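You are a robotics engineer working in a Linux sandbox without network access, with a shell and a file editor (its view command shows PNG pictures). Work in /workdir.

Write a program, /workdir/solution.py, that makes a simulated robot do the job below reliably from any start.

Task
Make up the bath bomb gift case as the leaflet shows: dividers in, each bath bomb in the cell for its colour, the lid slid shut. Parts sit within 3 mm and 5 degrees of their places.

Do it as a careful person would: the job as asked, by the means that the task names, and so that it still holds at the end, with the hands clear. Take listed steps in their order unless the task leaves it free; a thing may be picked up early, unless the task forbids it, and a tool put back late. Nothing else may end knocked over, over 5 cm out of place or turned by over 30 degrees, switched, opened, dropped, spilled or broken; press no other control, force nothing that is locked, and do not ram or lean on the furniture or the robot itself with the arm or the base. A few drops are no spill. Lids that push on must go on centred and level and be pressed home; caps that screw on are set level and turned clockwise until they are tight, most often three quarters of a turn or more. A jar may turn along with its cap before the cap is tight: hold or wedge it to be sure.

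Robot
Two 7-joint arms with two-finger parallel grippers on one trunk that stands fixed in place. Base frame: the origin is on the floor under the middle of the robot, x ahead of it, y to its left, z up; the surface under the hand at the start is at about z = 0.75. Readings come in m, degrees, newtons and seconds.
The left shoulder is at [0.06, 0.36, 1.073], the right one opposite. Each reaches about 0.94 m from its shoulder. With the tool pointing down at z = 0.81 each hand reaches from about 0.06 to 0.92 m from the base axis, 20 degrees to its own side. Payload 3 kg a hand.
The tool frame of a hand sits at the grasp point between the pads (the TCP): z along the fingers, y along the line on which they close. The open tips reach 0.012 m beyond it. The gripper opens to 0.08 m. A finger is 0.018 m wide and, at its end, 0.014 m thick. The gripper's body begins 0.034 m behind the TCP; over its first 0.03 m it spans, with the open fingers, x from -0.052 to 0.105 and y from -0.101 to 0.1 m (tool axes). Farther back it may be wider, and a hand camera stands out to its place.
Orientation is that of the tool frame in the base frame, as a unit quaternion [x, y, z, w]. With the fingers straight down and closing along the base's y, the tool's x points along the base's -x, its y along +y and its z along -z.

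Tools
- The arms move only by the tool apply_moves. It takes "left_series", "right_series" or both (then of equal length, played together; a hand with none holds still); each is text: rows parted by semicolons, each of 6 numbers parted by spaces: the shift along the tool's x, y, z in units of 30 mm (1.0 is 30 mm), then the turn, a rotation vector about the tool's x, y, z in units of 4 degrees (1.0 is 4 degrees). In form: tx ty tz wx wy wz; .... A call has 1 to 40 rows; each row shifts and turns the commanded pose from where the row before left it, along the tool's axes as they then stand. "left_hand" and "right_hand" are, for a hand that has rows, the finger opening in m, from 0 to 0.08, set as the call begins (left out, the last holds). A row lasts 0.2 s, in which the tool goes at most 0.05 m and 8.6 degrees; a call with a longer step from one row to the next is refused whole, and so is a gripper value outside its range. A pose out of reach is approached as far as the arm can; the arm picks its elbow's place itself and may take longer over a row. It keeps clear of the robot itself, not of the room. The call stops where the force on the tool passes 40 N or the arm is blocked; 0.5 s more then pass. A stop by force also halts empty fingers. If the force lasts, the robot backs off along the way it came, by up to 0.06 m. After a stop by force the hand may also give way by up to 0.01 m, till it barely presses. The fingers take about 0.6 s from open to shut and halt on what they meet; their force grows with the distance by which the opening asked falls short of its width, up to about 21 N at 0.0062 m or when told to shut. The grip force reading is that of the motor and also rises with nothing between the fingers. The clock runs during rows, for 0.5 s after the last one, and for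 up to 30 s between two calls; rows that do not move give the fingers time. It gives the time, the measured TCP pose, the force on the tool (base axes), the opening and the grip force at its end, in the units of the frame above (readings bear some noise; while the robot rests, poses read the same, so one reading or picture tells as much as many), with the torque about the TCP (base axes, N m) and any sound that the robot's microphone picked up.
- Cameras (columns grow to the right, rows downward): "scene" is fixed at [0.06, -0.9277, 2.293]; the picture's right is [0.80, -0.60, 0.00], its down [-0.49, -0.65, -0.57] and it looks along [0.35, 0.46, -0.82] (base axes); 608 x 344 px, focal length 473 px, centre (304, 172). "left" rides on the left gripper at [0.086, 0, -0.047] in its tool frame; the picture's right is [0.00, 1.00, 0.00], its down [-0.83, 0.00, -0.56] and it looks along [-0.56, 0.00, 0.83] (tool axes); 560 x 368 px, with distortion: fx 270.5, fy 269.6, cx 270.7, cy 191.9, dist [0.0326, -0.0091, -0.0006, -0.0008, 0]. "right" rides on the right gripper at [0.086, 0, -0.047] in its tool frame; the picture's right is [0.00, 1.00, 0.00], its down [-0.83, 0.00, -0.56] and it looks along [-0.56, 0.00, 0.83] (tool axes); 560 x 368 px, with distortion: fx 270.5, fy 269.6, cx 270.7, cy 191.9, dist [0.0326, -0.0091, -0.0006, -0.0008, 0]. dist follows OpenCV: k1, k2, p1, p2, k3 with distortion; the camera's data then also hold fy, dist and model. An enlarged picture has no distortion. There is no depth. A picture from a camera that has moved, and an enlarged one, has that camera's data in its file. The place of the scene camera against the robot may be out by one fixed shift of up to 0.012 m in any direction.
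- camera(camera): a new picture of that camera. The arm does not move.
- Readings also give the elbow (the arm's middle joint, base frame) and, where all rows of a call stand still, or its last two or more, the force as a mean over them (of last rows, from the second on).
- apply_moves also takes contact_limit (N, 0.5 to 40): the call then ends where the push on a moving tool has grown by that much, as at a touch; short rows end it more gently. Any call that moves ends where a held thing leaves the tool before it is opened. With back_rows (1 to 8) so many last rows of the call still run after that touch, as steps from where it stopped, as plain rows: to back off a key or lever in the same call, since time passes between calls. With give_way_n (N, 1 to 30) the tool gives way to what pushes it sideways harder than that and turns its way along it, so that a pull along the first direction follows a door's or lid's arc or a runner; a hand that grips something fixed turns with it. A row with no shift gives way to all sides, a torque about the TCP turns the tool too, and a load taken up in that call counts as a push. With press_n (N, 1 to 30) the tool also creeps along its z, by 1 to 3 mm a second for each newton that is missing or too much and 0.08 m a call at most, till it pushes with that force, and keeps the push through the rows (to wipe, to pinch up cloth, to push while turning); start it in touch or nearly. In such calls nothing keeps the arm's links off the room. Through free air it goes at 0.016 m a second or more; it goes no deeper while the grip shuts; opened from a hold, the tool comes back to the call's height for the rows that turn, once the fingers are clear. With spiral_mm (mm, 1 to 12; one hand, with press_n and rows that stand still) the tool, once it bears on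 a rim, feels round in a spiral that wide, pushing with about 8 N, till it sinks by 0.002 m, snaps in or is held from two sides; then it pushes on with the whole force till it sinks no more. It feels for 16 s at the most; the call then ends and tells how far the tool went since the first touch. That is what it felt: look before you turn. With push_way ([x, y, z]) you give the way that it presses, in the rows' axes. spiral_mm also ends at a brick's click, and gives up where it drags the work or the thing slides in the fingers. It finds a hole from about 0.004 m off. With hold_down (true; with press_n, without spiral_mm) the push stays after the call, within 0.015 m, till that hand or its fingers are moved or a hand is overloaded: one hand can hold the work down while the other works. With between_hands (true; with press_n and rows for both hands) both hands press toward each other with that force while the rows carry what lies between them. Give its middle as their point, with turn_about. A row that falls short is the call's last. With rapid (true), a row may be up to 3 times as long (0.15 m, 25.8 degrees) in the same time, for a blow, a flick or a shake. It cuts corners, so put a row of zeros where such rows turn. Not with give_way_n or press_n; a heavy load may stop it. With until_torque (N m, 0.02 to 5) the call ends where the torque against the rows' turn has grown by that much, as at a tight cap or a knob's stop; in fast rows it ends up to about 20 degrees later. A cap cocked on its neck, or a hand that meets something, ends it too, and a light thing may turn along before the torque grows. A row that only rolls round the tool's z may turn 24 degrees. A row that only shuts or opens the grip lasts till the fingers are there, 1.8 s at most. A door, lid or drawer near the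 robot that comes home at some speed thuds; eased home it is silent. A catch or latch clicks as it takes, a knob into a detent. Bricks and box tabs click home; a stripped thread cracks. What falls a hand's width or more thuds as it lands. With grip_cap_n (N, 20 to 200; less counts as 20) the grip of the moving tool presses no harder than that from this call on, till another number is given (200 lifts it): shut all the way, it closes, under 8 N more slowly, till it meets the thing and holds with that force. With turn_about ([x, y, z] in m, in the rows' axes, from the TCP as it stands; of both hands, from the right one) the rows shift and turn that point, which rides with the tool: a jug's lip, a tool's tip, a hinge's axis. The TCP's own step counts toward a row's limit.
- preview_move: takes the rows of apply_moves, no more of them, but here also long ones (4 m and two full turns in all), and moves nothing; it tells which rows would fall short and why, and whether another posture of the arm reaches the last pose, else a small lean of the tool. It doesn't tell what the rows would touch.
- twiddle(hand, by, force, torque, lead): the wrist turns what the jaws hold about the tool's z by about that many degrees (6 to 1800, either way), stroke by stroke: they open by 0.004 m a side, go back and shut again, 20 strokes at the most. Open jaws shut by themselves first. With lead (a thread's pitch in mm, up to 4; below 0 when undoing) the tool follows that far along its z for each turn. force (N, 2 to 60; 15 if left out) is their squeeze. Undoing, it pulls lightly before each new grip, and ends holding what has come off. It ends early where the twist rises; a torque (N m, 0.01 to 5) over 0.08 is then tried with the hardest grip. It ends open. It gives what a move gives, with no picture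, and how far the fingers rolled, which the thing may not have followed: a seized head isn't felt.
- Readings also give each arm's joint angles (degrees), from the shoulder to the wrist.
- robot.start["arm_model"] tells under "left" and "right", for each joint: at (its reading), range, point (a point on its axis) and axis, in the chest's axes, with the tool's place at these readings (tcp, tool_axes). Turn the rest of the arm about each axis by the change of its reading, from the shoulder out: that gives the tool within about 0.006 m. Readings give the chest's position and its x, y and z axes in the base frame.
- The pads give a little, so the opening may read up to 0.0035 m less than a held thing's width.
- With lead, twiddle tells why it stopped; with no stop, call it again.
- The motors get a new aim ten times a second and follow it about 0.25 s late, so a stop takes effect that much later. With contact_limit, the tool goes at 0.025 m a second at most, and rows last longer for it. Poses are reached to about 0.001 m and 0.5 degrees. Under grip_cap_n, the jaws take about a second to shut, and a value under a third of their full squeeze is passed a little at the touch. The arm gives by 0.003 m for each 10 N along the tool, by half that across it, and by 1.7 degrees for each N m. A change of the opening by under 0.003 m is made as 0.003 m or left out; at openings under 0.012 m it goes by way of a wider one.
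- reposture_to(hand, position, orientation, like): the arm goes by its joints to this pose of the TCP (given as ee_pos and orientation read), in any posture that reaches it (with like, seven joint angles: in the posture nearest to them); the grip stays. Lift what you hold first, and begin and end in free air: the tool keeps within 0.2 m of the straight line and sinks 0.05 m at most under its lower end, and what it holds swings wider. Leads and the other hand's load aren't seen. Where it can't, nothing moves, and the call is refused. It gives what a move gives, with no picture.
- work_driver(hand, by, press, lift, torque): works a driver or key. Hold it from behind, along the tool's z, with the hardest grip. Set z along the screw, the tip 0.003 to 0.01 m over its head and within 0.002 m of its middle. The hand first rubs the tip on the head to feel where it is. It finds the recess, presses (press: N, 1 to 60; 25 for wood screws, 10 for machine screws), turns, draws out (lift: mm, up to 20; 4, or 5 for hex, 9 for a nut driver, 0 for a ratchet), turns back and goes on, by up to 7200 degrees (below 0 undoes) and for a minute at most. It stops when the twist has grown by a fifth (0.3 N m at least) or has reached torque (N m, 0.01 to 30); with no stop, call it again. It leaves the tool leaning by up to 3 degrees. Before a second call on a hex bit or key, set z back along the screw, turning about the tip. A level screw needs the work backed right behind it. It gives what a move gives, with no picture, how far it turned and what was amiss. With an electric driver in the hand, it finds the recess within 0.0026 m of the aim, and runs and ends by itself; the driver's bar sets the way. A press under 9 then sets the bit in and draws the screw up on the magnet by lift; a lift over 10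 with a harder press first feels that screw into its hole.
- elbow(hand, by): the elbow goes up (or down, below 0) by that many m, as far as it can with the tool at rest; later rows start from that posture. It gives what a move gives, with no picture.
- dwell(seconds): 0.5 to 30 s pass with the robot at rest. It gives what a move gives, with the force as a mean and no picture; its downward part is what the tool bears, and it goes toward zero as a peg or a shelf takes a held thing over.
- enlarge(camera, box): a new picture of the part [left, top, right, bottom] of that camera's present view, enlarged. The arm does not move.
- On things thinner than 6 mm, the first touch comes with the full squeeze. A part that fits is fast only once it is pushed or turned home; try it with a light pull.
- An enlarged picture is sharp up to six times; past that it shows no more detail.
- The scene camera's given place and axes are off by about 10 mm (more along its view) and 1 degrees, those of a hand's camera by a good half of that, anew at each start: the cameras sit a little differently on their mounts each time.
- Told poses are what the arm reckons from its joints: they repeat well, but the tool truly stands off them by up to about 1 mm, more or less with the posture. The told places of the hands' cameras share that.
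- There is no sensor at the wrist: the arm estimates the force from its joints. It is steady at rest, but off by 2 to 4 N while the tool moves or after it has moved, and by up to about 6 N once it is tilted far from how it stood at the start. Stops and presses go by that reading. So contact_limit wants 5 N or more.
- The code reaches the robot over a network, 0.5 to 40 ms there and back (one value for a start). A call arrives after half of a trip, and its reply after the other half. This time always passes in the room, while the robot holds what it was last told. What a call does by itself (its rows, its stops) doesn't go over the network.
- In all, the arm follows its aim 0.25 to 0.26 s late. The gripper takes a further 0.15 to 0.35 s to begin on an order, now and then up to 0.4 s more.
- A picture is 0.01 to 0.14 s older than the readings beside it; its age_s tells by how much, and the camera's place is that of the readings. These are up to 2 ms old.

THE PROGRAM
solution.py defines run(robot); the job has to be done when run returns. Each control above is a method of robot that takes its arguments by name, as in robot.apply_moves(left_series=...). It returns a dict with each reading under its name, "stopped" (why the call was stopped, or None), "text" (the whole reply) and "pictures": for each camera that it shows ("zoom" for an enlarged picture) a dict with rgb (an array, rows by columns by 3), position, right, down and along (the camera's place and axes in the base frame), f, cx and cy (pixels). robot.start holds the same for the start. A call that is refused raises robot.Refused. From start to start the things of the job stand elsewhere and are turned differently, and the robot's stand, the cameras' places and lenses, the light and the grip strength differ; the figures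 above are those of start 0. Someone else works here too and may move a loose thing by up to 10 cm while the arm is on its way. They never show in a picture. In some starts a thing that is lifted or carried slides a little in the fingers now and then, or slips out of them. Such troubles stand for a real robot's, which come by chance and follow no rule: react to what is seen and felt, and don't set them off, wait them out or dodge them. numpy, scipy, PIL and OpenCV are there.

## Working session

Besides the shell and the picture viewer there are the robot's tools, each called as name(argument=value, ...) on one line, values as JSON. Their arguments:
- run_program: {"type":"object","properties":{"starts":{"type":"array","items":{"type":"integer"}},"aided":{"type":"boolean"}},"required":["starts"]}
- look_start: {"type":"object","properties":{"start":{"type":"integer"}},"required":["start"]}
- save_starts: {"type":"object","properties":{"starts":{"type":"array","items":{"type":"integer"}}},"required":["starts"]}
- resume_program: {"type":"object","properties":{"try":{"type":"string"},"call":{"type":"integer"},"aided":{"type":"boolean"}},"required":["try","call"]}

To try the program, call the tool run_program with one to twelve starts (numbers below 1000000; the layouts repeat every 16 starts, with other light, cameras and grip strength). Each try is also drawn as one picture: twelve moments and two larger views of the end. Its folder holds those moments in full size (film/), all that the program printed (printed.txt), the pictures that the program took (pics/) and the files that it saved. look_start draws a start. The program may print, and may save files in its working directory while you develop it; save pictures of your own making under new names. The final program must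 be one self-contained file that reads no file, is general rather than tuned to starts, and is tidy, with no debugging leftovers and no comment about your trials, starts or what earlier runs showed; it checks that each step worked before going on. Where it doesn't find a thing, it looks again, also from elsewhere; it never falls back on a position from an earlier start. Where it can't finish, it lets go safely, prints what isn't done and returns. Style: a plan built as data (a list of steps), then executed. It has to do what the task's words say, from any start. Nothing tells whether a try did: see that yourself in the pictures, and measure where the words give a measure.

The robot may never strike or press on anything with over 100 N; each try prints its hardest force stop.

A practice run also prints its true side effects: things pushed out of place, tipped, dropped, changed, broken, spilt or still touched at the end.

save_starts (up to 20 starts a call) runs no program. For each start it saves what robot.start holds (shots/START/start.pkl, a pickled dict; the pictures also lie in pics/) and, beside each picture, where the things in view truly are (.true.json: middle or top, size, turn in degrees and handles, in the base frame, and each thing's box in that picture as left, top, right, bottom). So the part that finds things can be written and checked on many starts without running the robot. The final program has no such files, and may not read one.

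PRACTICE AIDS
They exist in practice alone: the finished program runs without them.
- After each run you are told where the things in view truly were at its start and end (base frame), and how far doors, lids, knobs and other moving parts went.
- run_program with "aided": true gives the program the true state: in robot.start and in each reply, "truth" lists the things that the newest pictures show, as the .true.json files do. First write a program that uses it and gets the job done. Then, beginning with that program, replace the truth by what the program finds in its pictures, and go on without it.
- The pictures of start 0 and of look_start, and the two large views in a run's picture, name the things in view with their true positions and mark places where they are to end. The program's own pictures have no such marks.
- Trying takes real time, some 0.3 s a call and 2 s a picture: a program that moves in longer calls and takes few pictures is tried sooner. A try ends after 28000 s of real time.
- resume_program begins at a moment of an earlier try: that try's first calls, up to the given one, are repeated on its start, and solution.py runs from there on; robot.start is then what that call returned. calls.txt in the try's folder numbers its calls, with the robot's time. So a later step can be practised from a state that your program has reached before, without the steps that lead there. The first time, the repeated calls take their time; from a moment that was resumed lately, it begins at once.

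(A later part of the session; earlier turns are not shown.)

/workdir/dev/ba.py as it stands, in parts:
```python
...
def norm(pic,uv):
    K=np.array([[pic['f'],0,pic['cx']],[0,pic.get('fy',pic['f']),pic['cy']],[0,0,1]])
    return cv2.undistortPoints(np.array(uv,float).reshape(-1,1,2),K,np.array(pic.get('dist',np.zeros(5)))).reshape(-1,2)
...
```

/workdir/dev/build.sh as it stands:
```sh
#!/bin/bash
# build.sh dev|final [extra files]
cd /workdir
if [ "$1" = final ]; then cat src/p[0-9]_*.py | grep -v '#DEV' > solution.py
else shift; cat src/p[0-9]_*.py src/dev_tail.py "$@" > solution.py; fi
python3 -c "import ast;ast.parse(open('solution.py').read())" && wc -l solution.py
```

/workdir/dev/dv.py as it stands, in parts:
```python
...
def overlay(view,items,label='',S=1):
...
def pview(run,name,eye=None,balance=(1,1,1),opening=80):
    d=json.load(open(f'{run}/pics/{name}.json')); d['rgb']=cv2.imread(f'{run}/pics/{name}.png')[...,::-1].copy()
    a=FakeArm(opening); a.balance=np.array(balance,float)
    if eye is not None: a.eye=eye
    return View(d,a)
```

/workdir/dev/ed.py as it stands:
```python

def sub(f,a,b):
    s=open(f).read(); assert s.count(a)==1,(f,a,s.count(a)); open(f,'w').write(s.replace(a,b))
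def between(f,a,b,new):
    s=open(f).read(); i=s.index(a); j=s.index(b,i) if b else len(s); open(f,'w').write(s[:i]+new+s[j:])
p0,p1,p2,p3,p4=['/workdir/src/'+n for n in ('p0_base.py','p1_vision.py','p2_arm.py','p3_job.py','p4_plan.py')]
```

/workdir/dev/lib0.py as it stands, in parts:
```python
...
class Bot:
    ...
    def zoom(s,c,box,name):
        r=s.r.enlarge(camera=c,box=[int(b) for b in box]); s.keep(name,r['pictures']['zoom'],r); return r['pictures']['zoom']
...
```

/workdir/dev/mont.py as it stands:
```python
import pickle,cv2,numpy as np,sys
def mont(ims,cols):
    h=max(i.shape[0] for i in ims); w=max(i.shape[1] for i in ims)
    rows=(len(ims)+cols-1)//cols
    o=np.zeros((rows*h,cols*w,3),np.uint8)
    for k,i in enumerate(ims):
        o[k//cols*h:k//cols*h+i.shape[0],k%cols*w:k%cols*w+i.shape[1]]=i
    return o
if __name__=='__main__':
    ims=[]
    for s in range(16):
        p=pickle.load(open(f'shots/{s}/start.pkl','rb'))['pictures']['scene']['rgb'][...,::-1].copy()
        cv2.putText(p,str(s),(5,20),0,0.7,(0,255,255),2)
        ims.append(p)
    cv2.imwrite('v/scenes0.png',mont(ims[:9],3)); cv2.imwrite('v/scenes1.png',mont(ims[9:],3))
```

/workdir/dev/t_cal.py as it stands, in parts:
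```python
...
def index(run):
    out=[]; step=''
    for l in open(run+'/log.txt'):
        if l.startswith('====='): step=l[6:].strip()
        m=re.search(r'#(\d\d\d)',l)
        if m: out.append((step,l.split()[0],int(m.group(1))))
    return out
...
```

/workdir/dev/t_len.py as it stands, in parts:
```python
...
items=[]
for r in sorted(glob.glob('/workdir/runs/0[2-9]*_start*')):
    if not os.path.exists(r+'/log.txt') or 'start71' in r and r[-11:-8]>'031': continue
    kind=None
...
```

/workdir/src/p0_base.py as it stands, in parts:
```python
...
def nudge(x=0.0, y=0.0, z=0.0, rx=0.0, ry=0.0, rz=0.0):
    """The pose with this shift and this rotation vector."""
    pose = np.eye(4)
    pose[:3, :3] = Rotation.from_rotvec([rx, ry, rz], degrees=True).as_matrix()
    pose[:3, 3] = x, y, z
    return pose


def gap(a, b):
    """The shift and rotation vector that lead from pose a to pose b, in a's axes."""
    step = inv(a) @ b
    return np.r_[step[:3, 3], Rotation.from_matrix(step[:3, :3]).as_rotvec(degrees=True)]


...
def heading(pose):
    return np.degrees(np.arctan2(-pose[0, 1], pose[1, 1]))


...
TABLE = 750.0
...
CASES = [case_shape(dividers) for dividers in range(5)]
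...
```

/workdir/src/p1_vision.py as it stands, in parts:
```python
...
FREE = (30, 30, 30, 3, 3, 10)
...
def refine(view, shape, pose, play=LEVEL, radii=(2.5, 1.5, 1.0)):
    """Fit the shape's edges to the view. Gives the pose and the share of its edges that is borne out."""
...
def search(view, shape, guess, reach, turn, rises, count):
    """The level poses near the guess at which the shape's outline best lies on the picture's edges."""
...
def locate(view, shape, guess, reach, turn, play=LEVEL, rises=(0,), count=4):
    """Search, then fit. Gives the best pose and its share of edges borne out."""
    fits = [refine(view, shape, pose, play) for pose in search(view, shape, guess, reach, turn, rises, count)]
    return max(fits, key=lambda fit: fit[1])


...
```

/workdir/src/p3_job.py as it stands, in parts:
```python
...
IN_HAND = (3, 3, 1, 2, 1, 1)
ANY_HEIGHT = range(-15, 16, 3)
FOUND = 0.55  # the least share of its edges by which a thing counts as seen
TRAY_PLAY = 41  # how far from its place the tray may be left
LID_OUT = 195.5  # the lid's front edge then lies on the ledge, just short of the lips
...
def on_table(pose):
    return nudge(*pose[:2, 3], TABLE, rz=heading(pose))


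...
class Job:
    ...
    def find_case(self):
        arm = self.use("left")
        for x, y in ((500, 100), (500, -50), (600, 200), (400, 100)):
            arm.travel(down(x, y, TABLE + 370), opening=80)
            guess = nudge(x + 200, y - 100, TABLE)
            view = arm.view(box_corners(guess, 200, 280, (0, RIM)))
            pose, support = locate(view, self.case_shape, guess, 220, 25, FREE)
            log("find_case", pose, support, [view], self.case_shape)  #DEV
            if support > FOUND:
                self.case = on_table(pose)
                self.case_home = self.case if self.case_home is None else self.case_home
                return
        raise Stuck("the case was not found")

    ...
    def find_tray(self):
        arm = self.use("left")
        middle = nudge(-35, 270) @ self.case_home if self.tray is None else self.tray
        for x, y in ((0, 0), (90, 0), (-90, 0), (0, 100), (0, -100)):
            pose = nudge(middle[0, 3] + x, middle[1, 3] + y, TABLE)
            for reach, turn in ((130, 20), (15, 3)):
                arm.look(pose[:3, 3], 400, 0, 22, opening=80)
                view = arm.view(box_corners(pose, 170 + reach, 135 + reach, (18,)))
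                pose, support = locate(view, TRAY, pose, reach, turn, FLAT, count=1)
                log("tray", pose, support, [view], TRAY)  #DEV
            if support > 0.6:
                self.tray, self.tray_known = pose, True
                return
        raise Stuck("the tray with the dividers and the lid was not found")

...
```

```bash
cd /workdir/runs/044_start206; ls pics | head -20; cat > ../../dev/t_find.py <<'E'
exec(open('/workdir/dev/dv.py').read())
run='/workdir/runs/044_start206'
names=sorted(f.split('/')[-1][:-5] for f in glob.glob(run+'/pics/*zoom.json'))[:4]
ims=[]
for n,(x,y) in zip(names,((500, 100), (500, -50), (600, 200), (400, 100))):
    v=pview(run,n); guess=nudge(x+200,y-100,TABLE)
    pose,s=locate(v,CASES[0],guess,220,25,FREE)
    print(n,v.focal,pose[:3,3],heading(pose),s)
    print([ (p[:3,3].round(),round(heading(p),1),round(refine(v,CASES[0],p,FREE)[1],2)) for p in search(v,CASES[0],guess,220,25,(0,),6)])
    t=nudge(732,-101,750,rz=-8)
    p2,s2=locate(v,CASES[0],t,40,3,FREE,range(-15,16,3)); print('  near truth',gap(t,p2),s2)
    ims.append(overlay(v,[(CASES[0],pose)],n,1.7))
cv2.imwrite('/workdir/v/a.png',np.vstack([np.hstack(ims[:2]),np.hstack(ims[2:])]))
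E
python3 ../../dev/t_find.py
```

```text
000_left.json
000_left.png
000_right.json
000_right.png
000_scene.json
000_scene.png
003_zoom.json
003_zoom.png
006_zoom.json
006_zoom.png
008_zoom.json
008_zoom.png
011_zoom.json
011_zoom.png
013_zoom.json
013_zoom.png
015_zoom.json
015_zoom.png
018_zoom.json
018_zoom.png
003_zoom 365.0 [700.05 160.75 748.5 ] 1.5560604848968658 0.3947678
[(array([624., 159., 750.]), np.float64(2.0), np.float32(0.38)), (array([673., 161., 750.]), np.float64(2.0), np.float32(0.39)), (array([649., 160., 750.]), np.float64(2.0), np.float32(0.36)), (array([699., 162., 750.]), np.float64(2.0), np.float32(0.39)), (array([595., 159., 750.]), np.float64(1.0), np.float32(0.36)), (array([734., -96., 750.]), np.float64(-8.0), np.float32(0.49))]
  near truth [ 11.91  -2.95 -14.58  -0.36   0.09  -0.14] 0.7016483
006_zoom 364.1 [ 606.86 -356.91  750.69] -2.456276666703627 0.49746624
[(array([ 608., -343.,  750.]), np.float64(-2.0), np.float32(0.46)), (array([ 607., -357.,  750.]), np.float64(-2.0), np.float32(0.5)), (array([ 608., -322.,  750.]), np.float64(-2.0), np.float32(0.41)), (array([ 609., -312.,  750.]), np.float64(-2.0), np.float32(0.4)), (array([ 608., -330.,  750.]), np.float64(-2.0), np.float32(0.41)), (array([ 733., -108.,  750.]), np.float64(-8.0), np.float32(0.52))]
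  near truth [ 11.84  -2.84 -15.08  -0.25   0.21  -0.16] 0.71177906
008_zoom 365.0 [639.32 172.12 746.15] 1.519269930338761 0.3943169
[(array([661., 175., 750.]), np.float64(2.0), np.float32(0.35)), (array([713., 177., 750.]), np.float64(2.0), np.float32(0.38)), (array([686., 176., 750.]), np.float64(2.0), np.float32(0.33)), (array([637., 174., 750.]), np.float64(1.0), np.float32(0.39)), (array([719., -76., 750.]), np.float64(-8.0), np.float32(0.42)), (array([722., -57., 750.]), np.float64(-8.0), np.float32(0.41))]
  near truth [ 13.2   -3.75 -14.41  -0.51  -0.08  -0.28] 0.7803508
011_zoom 364.1 [616.74 158.68 748.02] 1.4187020878009249 0.43555254
[(array([639., 160., 750.]), np.float64(1.0), np.float32(0.41)), (array([615., 159., 750.]), np.float64(1.0), np.float32(0.44)), (array([665., 161., 750.]), np.float64(2.0), np.float32(0.4)), (array([687., 161., 750.]), np.float64(1.0), np.float32(0.38)), (array([596., 159., 750.]), np.float64(1.0), np.float32(0.35)), (array([578., 159., 750.]), np.float64(1.0), np.float32(0.37))]
  near truth [ 12.36  -3.4  -14.37  -0.48   0.18  -0.28] 0.64428383
```

View /workdir/v/a.png

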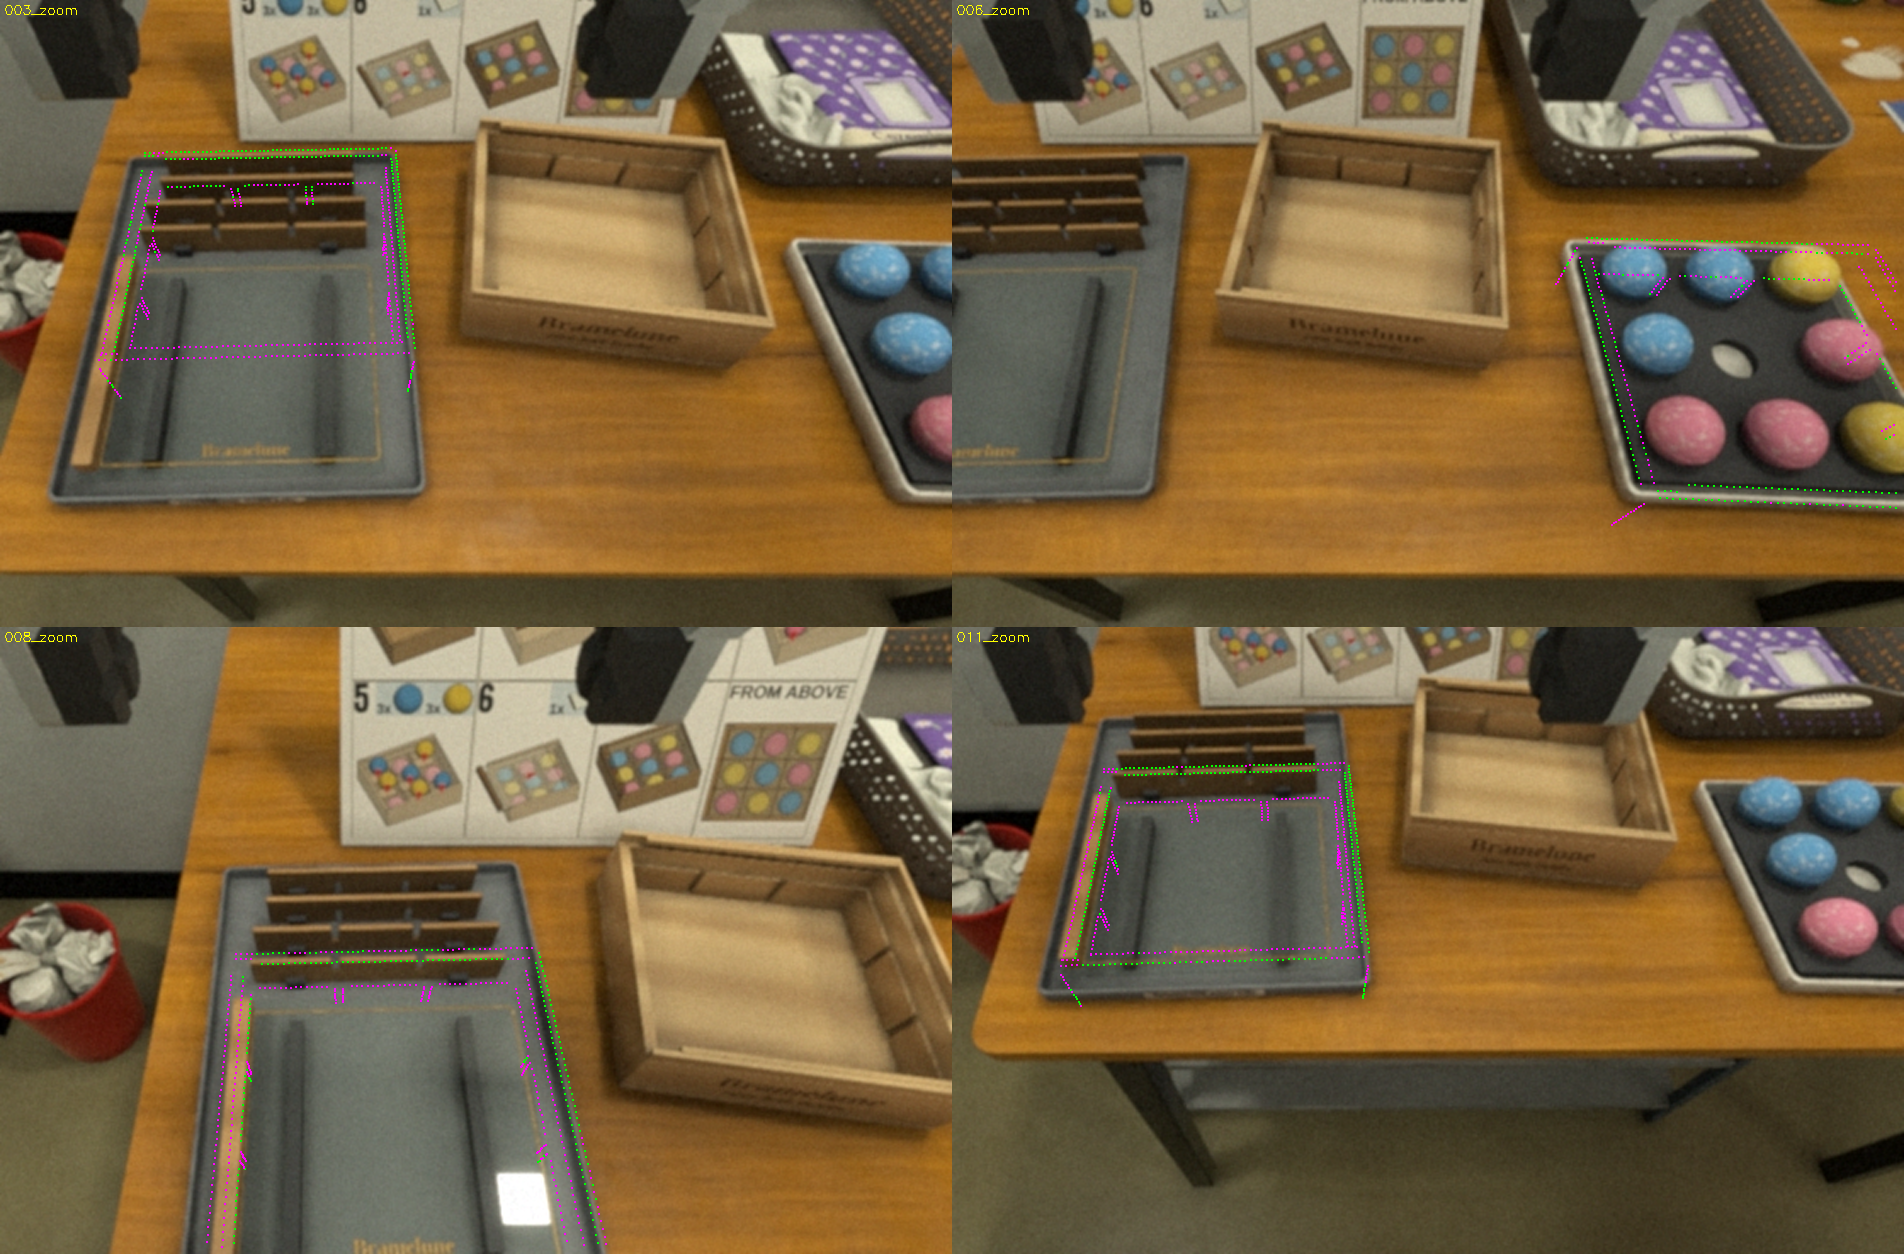

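```bash
cd /workdir; python3 - <<'E'
import re,glob,numpy as np
np.set_printoptions(suppress=True,precision=2,linewidth=150)
E={};S=[];C=[];M=[]
for r in sorted(glob.glob('runs/0[2-9]*/log.txt')):
    L=open(r).read()
    for m in re.finditer(r'calibrated (\w+) eye \[(.*?)\] miss (\S+)',L): E[r.split('start')[1],m.group(1)]=[float(x) for x in m.group(2).split()]+[float(m.group(3))]
    m=re.search(r'find_case .*sup (\S+)',L)
    if m and '===== find the case' in L: S.append(float(m.group(1)))
    C+=[float(x) for x in re.findall(r'\ncal .*sup (\S+)',L)]
A=np.array(list(E.values())); print(len(A)); print(A.std(0)); print(np.percentile(A,[0,1,50,99,100],axis=0))
print('find sup',np.percentile(S,[0,1,5,25,50])); print('cal sup',np.percentile(C,[0,1,5,25,50]))
E
cat > dev/t_find.py <<'E'
exec(open('/workdir/dev/dv.py').read())
import re,os
from multiprocessing import Pool
cv2.setNumThreads(1)
items={}
for r in sorted(glob.glob('/workdir/runs/0[2-9]*_start*')):
    if not os.path.exists(r+'/log.txt'): continue
    L=open(r+'/log.txt').read()
    m=re.search(r'calibrated left eye.*miss \S+ \[(.*?)\] yaw (\S+)',L)
    if m and L.startswith('===== find the case') and os.path.exists(r+'/pics/003_zoom.json'):
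        items[r.split('start')[1]]=(r,'003_zoom',(500,100),nudge(*map(float,m.group(1).split()),rz=float(m.group(2))))
items=list(items.values())
r='/workdir/runs/044_start206'
items+=[(r,n,xy,nudge(732,-101,750,rz=-8)) for n,xy in zip(('003_zoom','006_zoom','008_zoom','011_zoom'),((500, 100), (500, -50), (600, 200), (400, 100)))]
print(len(items))
def f(it):
    r,n,(x,y),T=it
    v=pview(r,n); guess=nudge(x+200,y-100,TABLE); t=time.process_time()
    cands=search(v,CASES[0],guess,220,25,(-16,-8,0,8,16),8)
    t1=time.process_time()-t
    fits=[refine(v,CASES[0],p,FREE) for p in cands]
    ok=[norm(gap(T,p)[:2])<30 for p,_ in fits]
    best=max(fits,key=lambda f:f[1])
    again=locate(v,CASES[0],on(best[0]),20,2,FREE,range(-24,25,3))
    return r[-12:],n,ok.index(True) if any(ok) else -1,max([s for (p,s),o in zip(fits,ok) if o],default=0),max([s for (p,s),o in zip(fits,ok) if not o],default=0),again[1],*gap(T,again[0])[:3],t1
def on(pose): return nudge(*pose[:2, 3], TABLE, rz=heading(pose))
with Pool(2) as p: R=p.map(f,items)
A=np.array([x[2:] for x in R]); print(np.percentile(A,[0,1,5,50,95,100],axis=0).round(2))
for x in R:
    if x[2]!=0 or x[3]<0.66 or 'start206' in x[0]: print(x[:2],np.round(x[2:],2))
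E
time python3 dev/t_find.py
```

```text
178
[3.52 3.54 7.1  0.34 0.32 0.32 0.25]
[[ -8.8   -8.91 -17.77  -1.24  -0.76  -0.78   0.2 ]
 [ -8.    -8.23 -15.15  -0.94  -0.73  -0.72   0.2 ]
 [ -0.09  -0.17   0.33  -0.03  -0.04  -0.01   0.4 ]
 [  6.28   6.82  15.94   0.65   0.7    0.65   1.42]
 [  7.99   9.05  18.16   0.74   1.03   0.69   1.8 ]]
find sup [0.38 0.4  0.59 0.68 0.82]
cal sup [0.73 0.76 0.81 0.87 0.89]
89
[[  0.     0.64   0.     0.65 -16.03  -9.65 -15.04   1.75]
 [  0.     0.67   0.     0.68 -12.1   -8.84 -14.7    1.77]
 [  0.     0.72   0.     0.73  -8.5   -6.17 -10.09   1.81]
 [  0.     0.86   0.47   0.86  -0.34   0.88   1.29   1.92]
 [  0.     0.93   0.56   0.93  11.41   7.52   9.07   2.06]
 [  0.     0.95   0.57   0.95  16.19  10.05  12.22   2.1 ]]
('044_start206', '003_zoom') [  0.     0.69   0.39   0.69  11.97  -3.   -14.66   1.98]
('044_start206', '006_zoom') [  0.     0.71   0.5    0.72  11.8   -2.8  -15.04   1.92]
('044_start206', '008_zoom') [  0.     0.78   0.39   0.78  13.13  -3.67 -14.31   1.87]
('044_start206', '011_zoom') [  0.     0.64   0.44   0.65  12.27  -3.33 -14.23   1.92]
real	2m16.094s
user	4m2.706s
sys	0m9.045s
```

```bash
cd /workdir; python3 - <<'E'
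exec(open('/workdir/dev/ed.py').read())
sub(p3,'''            pose, support = locate(view, self.case_shape, guess, 220, 25, FREE)
''','''            pose, support = locate(view, self.case_shape, guess, 220, 25, FREE, ANY_HEIGHT[::2], count=8)
''')
sub(p3,'''            if support > FOUND:
                self.case = on_table(pose)''','''            if support > FOUND_AFAR:
                self.case = on_table(pose)''')
sub(p3,'''            if support > 0.6:
''','''            if support > FOUND_AFAR:
''')
sub(p3,'''ANY_HEIGHT = range(-15, 16, 3)
FOUND = 0.55  # the least share of its edges by which a thing counts as seen
''','''ANY_HEIGHT = np.arange(-21, 22, 3.5)  # by which a camera that is not yet calibrated may see the table off
FOUND, FOUND_AFAR = 0.55, 0.6  # the least share of its edges by which a thing counts as seen
''')
E
dev/build.sh dev; rm -f runs/0[0-3]*/o*.jpg; du -sh runs
```

```text
1355 solution.py
13G	runs
```

save_starts(starts=[300,301,302,303,304,305,306,307,308,309,310,311,312,313,314,315,316,317,318,319])

```text
shots/300: start.pkl, pics/000_scene.true.json, pics/000_right.true.json, pics/000_left.true.json
shots/301: start.pkl, pics/000_scene.true.json, pics/000_right.true.json, pics/000_left.true.json
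shots/302: start.pkl, pics/000_scene.true.json, pics/000_right.true.json, pics/000_left.true.json
shots/303: start.pkl, pics/000_scene.true.json, pics/000_right.true.json, pics/000_left.true.json
shots/304: start.pkl, pics/000_scene.true.json, pics/000_right.true.json, pics/000_left.true.json
shots/305: start.pkl, pics/000_scene.true.json, pics/000_right.true.json, pics/000_left.true.json
shots/306: start.pkl, pics/000_scene.true.json, pics/000_right.true.json, pics/000_left.true.json
shots/307: start.pkl, pics/000_scene.true.json, pics/000_right.true.json, pics/000_left.true.json
shots/308: start.pkl, pics/000_scene.true.json, pics/000_right.true.json, pics/000_left.true.json
shots/309: start.pkl, pics/000_scene.true.json, pics/000_right.true.json, pics/000_left.true.json
shots/310: start.pkl, pics/000_scene.true.json, pics/000_right.true.json, pics/000_left.true.json
shots/311: start.pkl, pics/000_scene.true.json, pics/000_right.true.json, pics/000_left.true.json
shots/312: start.pkl, pics/000_scene.true.json, pics/000_right.true.json, pics/000_left.true.json
shots/313: start.pkl, pics/000_scene.true.json, pics/000_right.true.json, pics/000_left.true.json
shots/314: start.pkl, pics/000_scene.true.json, pics/000_right.true.json, pics/000_left.true.json
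shots/315: start.pkl, pics/000_scene.true.json, pics/000_right.true.json, pics/000_left.true.json
shots/316: start.pkl, pics/000_scene.true.json, pics/000_right.true.json, pics/000_left.true.json
shots/317: start.pkl, pics/000_scene.true.json, pics/000_right.true.json, pics/000_left.true.json
shots/318: start.pkl, pics/000_scene.true.json, pics/000_right.true.json, pics/000_left.true.json
shots/319: start.pkl, pics/000_scene.true.json, pics/000_right.true.json, pics/000_left.true.json
```

```bash
cd /workdir && ls && wc -l src/* && ls shots | head -50 && ls shots/300 shots/300/pics
```

```text
dev
pics
runs
shots
solution.py
src
start0
v
   88 src/dev_tail.py
  187 src/p0_base.py
  243 src/p1_vision.py
  164 src/p2_arm.py
  624 src/p3_job.py
   49 src/p4_plan.py
 1355 total
0
1
10
1010
11
12
13
14
15
16
18
2
24
26
3
300
301
302
303
304
305
306
307
308
309
310
311
312
313
314
315
316
317
318
319
4
42
5
500003
6
7
8
9
shots/300:
pics
start.pkl

shots/300/pics:
000_left.json
000_left.png
000_left.true.json
000_right.json
000_right.png
000_right.true.json
000_scene.json
000_scene.png
000_scene.true.json
```

```bash
cd /workdir && cat src/p0_base.py src/p1_vision.py
```

```text
"""Make up the bath bomb gift case: dividers in, bombs in their cells, lid slid shut.

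Lengths are in mm and angles in degrees. A pose is a 4x4 matrix. A thing's own frame has
X away from the robot, Y to the left (toward the open end of the case) and Z up.
"""
import cv2
import numpy as np
from numpy.linalg import inv, norm
from scipy.spatial.transform import Rotation


# ---------------------------------------------------------------- poses

def nudge(x=0.0, y=0.0, z=0.0, rx=0.0, ry=0.0, rz=0.0):
    """The pose with this shift and this rotation vector."""
    pose = np.eye(4)
    pose[:3, :3] = Rotation.from_rotvec([rx, ry, rz], degrees=True).as_matrix()
    pose[:3, 3] = x, y, z
    return pose


def gap(a, b):
    """The shift and rotation vector that lead from pose a to pose b, in a's axes."""
    step = inv(a) @ b
    return np.r_[step[:3, 3], Rotation.from_matrix(step[:3, :3]).as_rotvec(degrees=True)]


def carry(pose, points):
    return np.asarray(points, float) @ pose[:3, :3].T + pose[:3, 3]


def heading(pose):
    return np.degrees(np.arctan2(-pose[0, 1], pose[1, 1]))


def raised(pose, by):
    return nudge(z=by) @ pose


def down(x, y, z, yaw=0.0):
    """A tool pose with the fingers straight down; at yaw 0 they close along Y."""
    return nudge(x, y, z, rz=yaw) @ nudge(ry=180)


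# ---------------------------------------------------------------- the kit

TABLE = 750.0
BOTH = (1, -1)
FLOOR, LINER, LEDGE, RIM = 5.0, 35.0, 53.0, 63.0
SLOT_X, SLOT_Y, SLOT_WIDTH = 28.25, 31.25, 5.2
CELL_X, CELL_Y = 56.5, 62.5
DIVIDER_HEIGHT = 32.0
BOMB_RADIUS = 22.5
HANDLE_Y = 94.5
WOOD = np.array([1.26, 1.0, 0.64])
COLOURS = {"pink": (349, 17, 0.18), "blue": (201, 13, 0.18), "yellow": (55, 14, 0.42)}  # hue, spread, saturation
CELLS = {"pink": ((1, 0), (-1, 1), (0, -1)),  # as the leaflet shows them, in steps along X and Y from the middle
         "blue": ((0, 0), (1, 1), (-1, -1)),
         "yellow": ((0, 1), (-1, 0), (1, -1))}
FILLING = [(colour, cell) for colour, cells in CELLS.items() for cell in cells]


class Shape:
    """A thing as solid boxes, which hide, and straight edges, which are fitted to pictures.

    An edge is its two ends and the way to its lighter side, if that is known; the tint is the mix of
    colours in which that side is lighter. The outline, made of level edges, serves to search by.
    """

    def __init__(self, boxes, outline, details, tint):
        self.boxes = np.sort(np.array(boxes, float), axis=1)
        self.outline = np.array(outline, float)
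        self.tint = np.array(tint, np.float32)
        samples = []
        for a, b, lit in np.array(outline + details, float):
            count = max(2, int(norm(b - a) / 3.5))
            samples += [(a + (b - a) * (k + 0.5) / count, (b - a) / count, lit) for k in range(count)]
        self.points, self.along, self.lit = np.array(samples).transpose(1, 0, 2)


def along_x(x0, x1, y, z, lit=0):
    return (x0, y, z), (x1, y, z), (0, lit, 0)


def along_y(x, y0, y1, z, lit=0):
    return (x, y0, z), (x, y1, z), (lit, 0, 0)


def upright(x, y, z0, z1, lit=(0, 0, 0)):
    return (x, y, z0), (x, y, z1), lit


def case_shape(dividers):
    """The case with none, some or all four of its dividers in."""
    boxes = [((-94, -103, 0), (94, -99, RIM))]
    outline = [along_x(-92, 92, -103, RIM, 1), along_x(-84, 84, -99, RIM, -1),
               along_x(-85, 85, 103, LEDGE, -1), along_x(-84, 84, 95, LEDGE, 1)]
    details = [along_x(-84, 84, -95, LEDGE, -1)]
    for s in BOTH:
        boxes += [((s * 86, -103, 0), (s * 94, 103, LEDGE)), ((s * 90, -103, 0), (s * 94, 103, RIM)),
                  ((s * 86, -103, 58.3), (s * 94, 85, RIM)), ((-94, s * 95, 0), (94, s * 103, LEDGE)),
                  ((s * 83, -95, 0), (s * 86, 95, LINER - 2)), ((-86, s * 92, 0), (86, s * 95, LINER - 2))]
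        outline += [along_y(s * 94, -101, 101, RIM, -s), along_y(s * 86, -97, 83, RIM, s)]
        details += [along_y(s * 90, 87, 101, RIM, s)]
        details += [upright(s * 94, t * 103, 3, LEDGE) for t in BOTH]
        if not dividers:
            for a, b in ((-80, -34), (-22, 22), (34, 80)):
                details += [along_x(a, b, s * 92, LINER - 0.3, s), along_y(s * 83, a * 1.1, b * 1.1, LINER - 0.3, s)]
            for t in BOTH:
                for u in BOTH:
                    details += [upright(s * 83, t * SLOT_Y + u * SLOT_WIDTH / 2, 8, LINER - 2, (0, u, 0)),
                                upright(t * SLOT_X + u * SLOT_WIDTH / 2, s * 92, 8, LINER - 2, (u, 0, 0))]
        if dividers == 4:
            top = FLOOR + DIVIDER_HEIGHT
            boxes += [((s * SLOT_X - 2, -95, 0), (s * SLOT_X + 2, 95, top)),
                      ((-86, s * SLOT_Y - 2, 0), (86, s * SLOT_Y + 2, top))]
            for a, b in ((-80, -34), (-22, 22), (34, 80)):
                outline += [along_y(s * SLOT_X + t * 2, a * 1.1, b * 1.1, top, -t) for t in BOTH]
                outline += [along_x(a, b, s * SLOT_Y + t * 2, top, -t) for t in BOTH]
    return Shape(boxes, outline, details, PALE)


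def divider_shape(half, notches_up):
    """A divider that stands along Y, with its origin in the middle of its top."""
    notch, low, high = (SLOT_Y, -15, -2) if notches_up else (SLOT_X, -30, -17)
    runs = ((2 - half, -36), (-26.5, 26.5), (36, half - 2)) if notches_up else ((2 - half, half - 2),)
    outline = [along_y(s * 2, a, b, 0, -s) for s in BOTH for a, b in runs]
    details = []
    for s in BOTH:
        details += [along_x(-1.6, 1.6, s * y, z)
                    for y, z in ((half - 1.2, 0), (half, -1.2), (half, 1.2 - DIVIDER_HEIGHT))]
        details += [along_y(s * 2, a, b, -DIVIDER_HEIGHT, -s) for a, b in ((-54, -34), (-22, 22), (34, 54))]
        for t in BOTH:
            details += [upright(s * 2, t * half, top - 7, top, (0, -t, 0)) for top in (-2, -9, -16, -23)]
            details += [upright(s * 2, t * notch + u * SLOT_WIDTH / 2, low, high, (0, u, 0)) for u in BOTH]
    boxes = [((-2, -half, -DIVIDER_HEIGHT), (2, half, 0))]
    shape = Shape(boxes, outline, details, WARM)
    shape.on_grey = Shape(boxes, outline, details, REDDISH)
    shape.half = half
    shape.hold = down(0, half - 73, -14, -90)  # off the middle, so that the camera sees the near end
    return shape


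def bomb_shape(eye, in_cell=False):
    """The contour of a bomb about its middle, as seen from the eye.

    In a cell it is seen from above, where its belt adds to it, and it is lighter than its ground.
    """
    radius = BOMB_RADIUS + 0.4 * in_cell
    near = radius ** 2 / norm(eye)
    facing = Rotation.align_vectors([eye], [(0, 0, 1)])[0]
    ring = facing.apply([carry(nudge(rz=angle), (np.sqrt(radius ** 2 - near ** 2), 0, near))
                         for angle in range(0, 360, 12)])
    edges = [(a, b, -(a + b) / 2 / radius * in_cell) for a, b in zip(ring, np.roll(ring, 1, axis=0))]
    return Shape([((-1, -1, -1), (1, 1, 1))], [], edges, (0.33, 0.33, 0.33))


def lid_shape():
    """The handle and the gold frame of the clear lid, about the middle of its underside."""
    outline = [along_x(-82, 82, HANDLE_Y + s * 6, 20, -s) for s in BOTH]
    outline += [along_y(s * 84, HANDLE_Y - 5, HANDLE_Y + 5, 20, -s) for s in BOTH]
    outline += [along_y(s * 80 + t * 0.9, -93, 84, 4, -t) for s in BOTH for t in BOTH]
    outline += [along_x(-76, 76, -97.1 + t * 0.9, 4, -t) for t in BOTH]
    details = [upright(s * 84, HANDLE_Y + t * 6, 6, 18) for s in BOTH for t in BOTH]
    return Shape([((-84, HANDLE_Y - 6, 4), (84, HANDLE_Y + 6, 20))], outline, details, WARM)


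def tray_shape():
    """The rim of the dark tray that holds the dividers and the lid."""
    outline = [along_y(s * 160.5, -112, 112, 18, s) for s in BOTH] + [along_x(-147, 147, s * 125, 18, s) for s in BOTH]
    return Shape([((-160, -125, 0), (160, 125, 4))], outline, [], REDDISH)


PALE, WARM, REDDISH = (0.1, 0.4, 0.5), (1, 0, -0.3), (1, 0, -0.8)
CASES = [case_shape(dividers) for dividers in range(5)]
LONG, SHORT = divider_shape(94.3, True), divider_shape(85.3, False)
DIVIDERS = {  # the shape, where along X its holder is on the tray, and its seat in the case
    "far long": (LONG, 56, nudge(SLOT_X, 0, FLOOR + DIVIDER_HEIGHT)),
    "near long": (LONG, 84, nudge(-SLOT_X, 0, FLOOR + DIVIDER_HEIGHT)),
    "right short": (SHORT, 112, nudge(0, -SLOT_Y, FLOOR + DIVIDER_HEIGHT, rz=90)),
    "left short": (SHORT, 140, nudge(0, SLOT_Y, FLOOR + DIVIDER_HEIGHT, rz=90))}
LID, TRAY = lid_shape(), tray_shape()
LID_ON_TRAY = nudge(-60, 1.5, 22)
BOMB_BOX = np.array([((-21, -21, -21), (21, 21, 21))])
HAND_BOXES = np.array([((-32, -101, -200), (32, 101, -34)), ((-55, -17, -200), (105, 17, -34)),
                       ((-12, -25, -40), (12, 25, 12))])


# ---------------------------------------------------------------- seeing

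LEVEL = (30, 30, 1.0, 0.1, 0.1, 10)
FLAT = (30, 30, 0.05, 0.05, 0.05, 10)
FREE = (30, 30, 30, 3, 3, 10)


def hides(boxes, eye, points):
    """Which of the points lie behind one of the boxes, seen from the eye."""
    ray = (points - eye)[:, None] + 1e-9
    a, b = (boxes[:, 0] + 0.25 - eye) / ray, (boxes[:, 1] - 0.25 - eye) / ray
    enter, leave = np.minimum(a, b).max(2), np.maximum(a, b).min(2)
    return ((enter < leave) & (enter < 1) & (leave > 0)).any(1)


def sample(image, pixels):
    flat = pixels.reshape(len(pixels), -1, 2).astype(np.float32)
    values = cv2.remap(image, flat, None, cv2.INTER_CUBIC, borderMode=cv2.BORDER_REPLICATE)
    return values.reshape(pixels.shape[:-1] + image.shape[2:])


def camera_pose(picture):
    pose = nudge(*1000 * np.asarray(picture["position"]))
    pose[:3, :3] = Rotation.from_matrix(np.c_[picture["right"], picture["down"], picture["along"]]).as_matrix()
    return pose


class View:
    """An undistorted picture from a hand's camera. arm.eye corrects the told place of the camera."""

    def __init__(self, picture, arm):
        self.arm = arm
        self.rgb = picture["rgb"]
        self.focal = picture["f"]
        self.centre = np.array([picture["cx"], picture["cy"]]) - 0.5
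        self.size = np.array(self.rgb.shape[1::-1])
        self.told = camera_pose(picture)
        self.tool = self.told @ inv(arm.mount)
        self.tone = np.log(self.rgb.astype(np.float32) + 15)
        inner = arm.opening / 2
        fingers = [((-x, s * (inner - 2), -60), (x, s * (inner + width), z))
                   for s in BOTH for x, width, z in ((12, 20, 14), (16, 55, -6))]
        self.blockers = [(self.tool, np.sort(np.array(fingers), axis=1))]

    @property
    def camera(self):
        return self.told @ self.arm.eye

    def project(self, points):
        """The pixels of these points, and the pixels per mm there."""
        local = carry(inv(self.camera), points)
        scale = self.focal / np.maximum(local[..., 2], 1.0)
        return local[..., :2] * scale[..., None] + self.centre, scale

    def shows(self, points, margin=3.0):
        pixels, _ = self.project(points)
        seen = ((pixels > margin) & (pixels < self.size - 1 - margin)).all(1)
        for pose, boxes in self.blockers:
            back = inv(pose)
            seen &= ~hides(boxes, carry(back, self.camera[:3, 3]), carry(back, points))
        return seen

    def edges(self, shape, pose, radius):
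        """For the shape's points in view: their numbers, the edge found near each, its normal, the pixels
        per mm, and how far that edge is to be trusted (0 to 1)."""
        points = carry(pose, shape.points)
        pixels, scale = self.project(points)
        tangent = self.project(carry(pose, shape.points + shape.along))[0] - pixels
        lit = self.project(carry(pose, shape.points + shape.lit))[0] - pixels
        seen = self.shows(points) & (norm(tangent, axis=1) > 0.25 * scale * norm(shape.along, axis=1))
        seen &= ~hides(shape.boxes, carry(inv(pose), self.camera[:3, 3]), shape.points)
        which = np.flatnonzero(seen)
        pixels, scale, tangent, lit = pixels[which], scale[which], tangent[which], lit[which]
        normal = np.c_[-tangent[:, 1], tangent[:, 0]] / norm(tangent, axis=1)[:, None]
        if not len(which):
            return which, pixels, normal, scale, np.zeros(0)
        blur = max(0.8, 0.2 * np.median(scale))
        image = cv2.GaussianBlur(self.tone, (0, 0), blur)
        step = np.maximum(radius * scale, 2.0) / 12
        across = np.arange(-13, 14)[:, None, None] * (step[:, None] * normal)[:, None, None]
        taps = pixels[:, None, None] + across + np.linspace(-0.5, 0.5, 7)[:, None] * tangent[:, None, None]
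        half = 0.6 * normal[:, None, None]
        rise = (sample(image, taps + half) - sample(image, taps - half)).mean(2)
        slope = norm(rise, axis=2)
        grain = np.percentile(norm(image[::4, 1::4] - image[::4, :-1:4], axis=2), 30)
        trust = slope ** 2 / (slope ** 2 + (2 * grain + 0.015 / blur) ** 2)
        trust *= np.where((rise @ shape.tint) * (lit * normal).sum(1)[:, None] < 0, 0.4, 1.0)
        trust = trust[:, 1:-1] * (slope[:, 1:-1] >= slope[:, :-2]) * (slope[:, 1:-1] > slope[:, 2:])
        best, row = (trust * np.exp(-0.5 * (np.arange(-12, 13) / 12) ** 2)).argmax(1), np.arange(len(which))
        a, b, c = slope[row, best], slope[row, best + 1], slope[row, best + 2]
        shift = (best - 12 + np.clip(0.5 * (a - c) / (a - 2 * b + c - 1e-9), -1, 1)) * step
        return which, pixels + shift[:, None] * normal, normal, scale, trust[row, best]


def solve(misses, x, play, tolerance, trust=1.0):
    """Robust least squares from x on; play is how far each number may stray from zero."""
    play = np.maximum(np.asarray(play, float), 1e-4)
    slopes = np.array([(misses(x + 0.01 * unit) - misses(x)) / 0.01 for unit in np.eye(len(x))])
    for _ in range(5):
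        miss = misses(x)
        weighted = slopes * trust / (1 + (miss / tolerance) ** 2)
        x = x - np.linalg.solve(weighted @ slopes.T + np.diag(play ** -2), weighted @ miss + x / play ** 2)
    return x


def refine(view, shape, pose, play=LEVEL, radii=(2.5, 1.5, 1.0)):
    """Fit the shape's edges to the view. Gives the pose and the share of its edges that is borne out."""
    x = np.zeros(6)
    for radius in radii:
        which, hit, normal, scale, trust = view.edges(shape, pose @ nudge(*x), radius)
        if trust.sum() < 3:
            return pose, 0.0

        def misses(x):
            return ((view.project(carry(pose @ nudge(*x), shape.points[which]))[0] - hit) * normal).sum(1) / scale

        x = solve(misses, x, play, radius / 4, trust)
    return pose @ nudge(*x), np.mean(trust * (abs(misses(x)) < np.maximum(0.6, 0.8 / scale)))


def search(view, shape, guess, reach, turn, rises, count):
    """The level poses near the guess at which the shape's outline best lies on the picture's edges."""
    cell = 1.0 if reach < 25 else 1.5
    span = int(reach / cell)
    rim = np.ceil(abs(shape.outline[:, :2, :2]).max((0, 1)) / cell).astype(int) + 10
    size = 2 * (span + rim) + 1
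    lens = np.c_[np.eye(3)[:, :2] * view.focal, np.r_[view.centre, 1], np.zeros(3)] @ inv(view.camera)
    scale = view.project(guess[:3, 3])[1]
    image = cv2.GaussianBlur(view.tone @ shape.tint, (0, 0), max(0.5, 0.4 * scale * cell))
    peaks = []
    for rise in rises:
        for yaw in np.linspace(-turn, turn, 2 * int(np.ceil(turn)) + 1):
            base = nudge(*guess[:2, 3], guess[2, 3] + rise, rz=heading(guess) + yaw)
            score = np.zeros((2 * span + 1, 2 * span + 1), np.float32)
            for z in np.unique(shape.outline[:, 0, 2]):
                grid = np.array([[cell, 0, -cell * (size[0] // 2)], [0, cell, -cell * (size[1] // 2)],
                                 [0, 0, z], [0, 0, 1]])
                flat = cv2.warpPerspective(image, lens @ base @ grid, tuple(size), borderMode=cv2.BORDER_REPLICATE,
                                           flags=cv2.INTER_LINEAR | cv2.WARP_INVERSE_MAP)
                slopes = (cv2.blur(cv2.Sobel(flat, cv2.CV_32F, 0, 1, ksize=1), (7, 1)),
                          cv2.blur(cv2.Sobel(flat, cv2.CV_32F, 1, 0, ksize=1), (1, 7)))
                slopes = [slope / (abs(slope) + 0.2) for slope in slopes]
                for a, b, lit in shape.outline[shape.outline[:, 0, 2] == z]:
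                    axis = int(a[0] == b[0])
                    length = int((b[axis] - a[axis]) / cell) | 1
                    col, row = np.round((a + b)[:2] / 2 / cell).astype(int) + rim
                    summed = cv2.blur(slopes[axis], (1, length) if axis else (length, 1))
                    score += lit.sum() * length * summed[row:row + 2 * span + 1, col:col + 2 * span + 1]
            for _ in range(count):
                _, top, _, (col, row) = cv2.minMaxLoc(score)
                peaks.append((top, base @ nudge((col - span) * cell, (row - span) * cell)))
                cv2.circle(score, (col, row), 3, -1e6, -1)
    best = []
    for _, pose in sorted(peaks, key=lambda peak: -peak[0]):
        if len(best) < count and all(norm(other[:3, 3] - pose[:3, 3]) > 2.9 for other in best):
            best.append(pose)
    return best


def locate(view, shape, guess, reach, turn, play=LEVEL, rises=(0,), count=4):
    """Search, then fit. Gives the best pose and its share of edges borne out."""
    fits = [refine(view, shape, pose, play) for pose in search(view, shape, guess, reach, turn, rises, count)]
    return max(fits, key=lambda fit: fit[1])


def sweep(view, shape, poses, play, count=4):
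    """Fit the shape from those of many poses at which it best lies on the picture's edges."""
    poses = np.array(poses)
    middle = poses[len(poses) // 2]
    facing = ~hides(shape.boxes, carry(inv(middle), view.camera[:3, 3]), shape.points)
    points, ends = (np.concatenate([carry(pose, part[facing]) for pose in poses])
                    for part in (shape.points, shape.points + shape.along))
    pixels, scale = view.project(points)
    tangent = view.project(ends)[0] - pixels
    reach = max(1.0, 0.5 * np.median(scale))
    across = reach * np.c_[-tangent[:, 1], tangent[:, 0]] / norm(tangent, axis=1)[:, None]
    image = cv2.GaussianBlur(view.tone, (0, 0), reach)
    a, b = (sample(image, (pixels + s * across).reshape(len(poses), -1, 2)) for s in BOTH)
    slope, seen = norm(a - b, axis=2), view.shows(points).reshape(len(poses), -1)
    score = (seen * slope / (slope + 0.1)).sum(1) / (seen.sum(1) + 10)
    fits = []
    points = points.reshape(len(poses), -1, 3)
    for _ in range(count):
        best = score.argmax()
        fits.append(refine(view, shape, poses[best], play, (1.5, 1.0, 1.0)))
        score[norm(points - points[best], axis=2).max(1) < 2.5] = 0
    return max(fits, key=lambda fit: fit[1])


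def fit_standing(view, shape, guess):
    """A divider in its holder, in which it may have been shifted lengthwise and may lean."""
    poses = [guess @ nudge(x, y, rz=yaw) for x in range(-7, 8) for y in (-4, 0, 4) for yaw in (-1, -0.5, 0, 0.5, 1)]
    line = sweep(view, shape, poses, LEVEL)[0]
    poses = [line @ nudge(y=y) for y in range(-25, 26)]
    straight = sweep(view, shape, poses, LEVEL)
    poses = [pose @ nudge(ry=lean) for pose in poses for lean in np.arange(-9, 9.1, 1.5)]
    leaning = sweep(view, shape, poses, (30, 30, 1, 0.1, 3, 10), count=6)
    pose, support = leaning if leaning[1] > straight[1] + 0.08 else straight
    middle = carry(pose, (0, 0, -DIVIDER_HEIGHT / 2))
    return nudge(*middle, rz=heading(pose)) @ nudge(z=DIVIDER_HEIGHT / 2), support


def fit_bomb(view, guesses, play=(10, 10, 5), radii=(3, 2, 1.5, 1), in_cell=False):
    """The middle of a bomb, as best fitted from one of these guesses, and the share of its contour borne out."""
    fits = [refine(view, bomb_shape(view.camera[:3, 3] - guess, in_cell), nudge(*guess), play + (0, 0, 0), radii)
            for guess in guesses]
    pose, support = max(fits, key=lambda fit: fit[1])
    return pose[:3, 3], support


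def bombs_in(view, height=TABLE + 27):
    """The colour and middle of each bomb in the picture that lies at about this height."""
    rays = np.dstack(np.meshgrid(*map(np.arange, view.size))) - view.centre
    rays = np.dstack([rays / view.focal, np.ones(rays.shape[:2])]) @ view.camera[:3, :3].T
    depth = (height - view.camera[2, 3]) / np.minimum(rays[..., 2], -0.1)
    balanced = (view.rgb * view.arm.balance / 255).astype(np.float32)
    scale = view.focal / np.median(depth)
    soft = cv2.GaussianBlur(balanced, (0, 0), 1.3 * scale)
    speck = np.ones((int(7 * scale) | 1,) * 2, np.uint8)
    hue, saturation, value = cv2.split(cv2.cvtColor(soft, cv2.COLOR_RGB2HSV))
    bombs = []
    for colour, (middle, spread, least) in COLOURS.items():
        mask = (abs((hue - middle + 180) % 360 - 180) < spread) & (saturation > least) & (value > 0.1)
        mask = cv2.morphologyEx(mask.astype(np.uint8), cv2.MORPH_CLOSE, speck)
        inside = cv2.distanceTransform(mask, cv2.DIST_L2, 5) * depth / view.focal
        while inside.max() > 0.55 * BOMB_RADIUS:
            col, row = cv2.minMaxLoc(inside)[3]
            cv2.circle(inside, (col, row), int(1.2 * BOMB_RADIUS * view.focal / depth[row, col]), 0, -1)
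            guess = view.camera[:3, 3] + rays[row, col] * depth[row, col]
            centre, support = fit_bomb(view, [guess], radii=(5, 3, 2, 1.5))
            ring = bomb_shape(view.camera[:3, 3] - centre).points
            within, around = (sample(mask, view.project(centre + k * ring)[0]).mean() for k in (0.75, 1.25))
            if support + within - around > 1.1 and all(norm(centre - other) > 30 for _, other in bombs):
                bombs.append((colour, centre))
    return bombs


def balance(views, case):
    """Gains that give the inside of the empty case its true colour."""
    mouth = carry(case, [(x, y, RIM) for x in range(-84, 85, 4) for y in range(-96, 97, 4)])
    gains = WOOD / np.mean([sample(view.rgb, view.project(mouth)[0]) for view in views], axis=(0, 1))
    return gains / gains[1]
```

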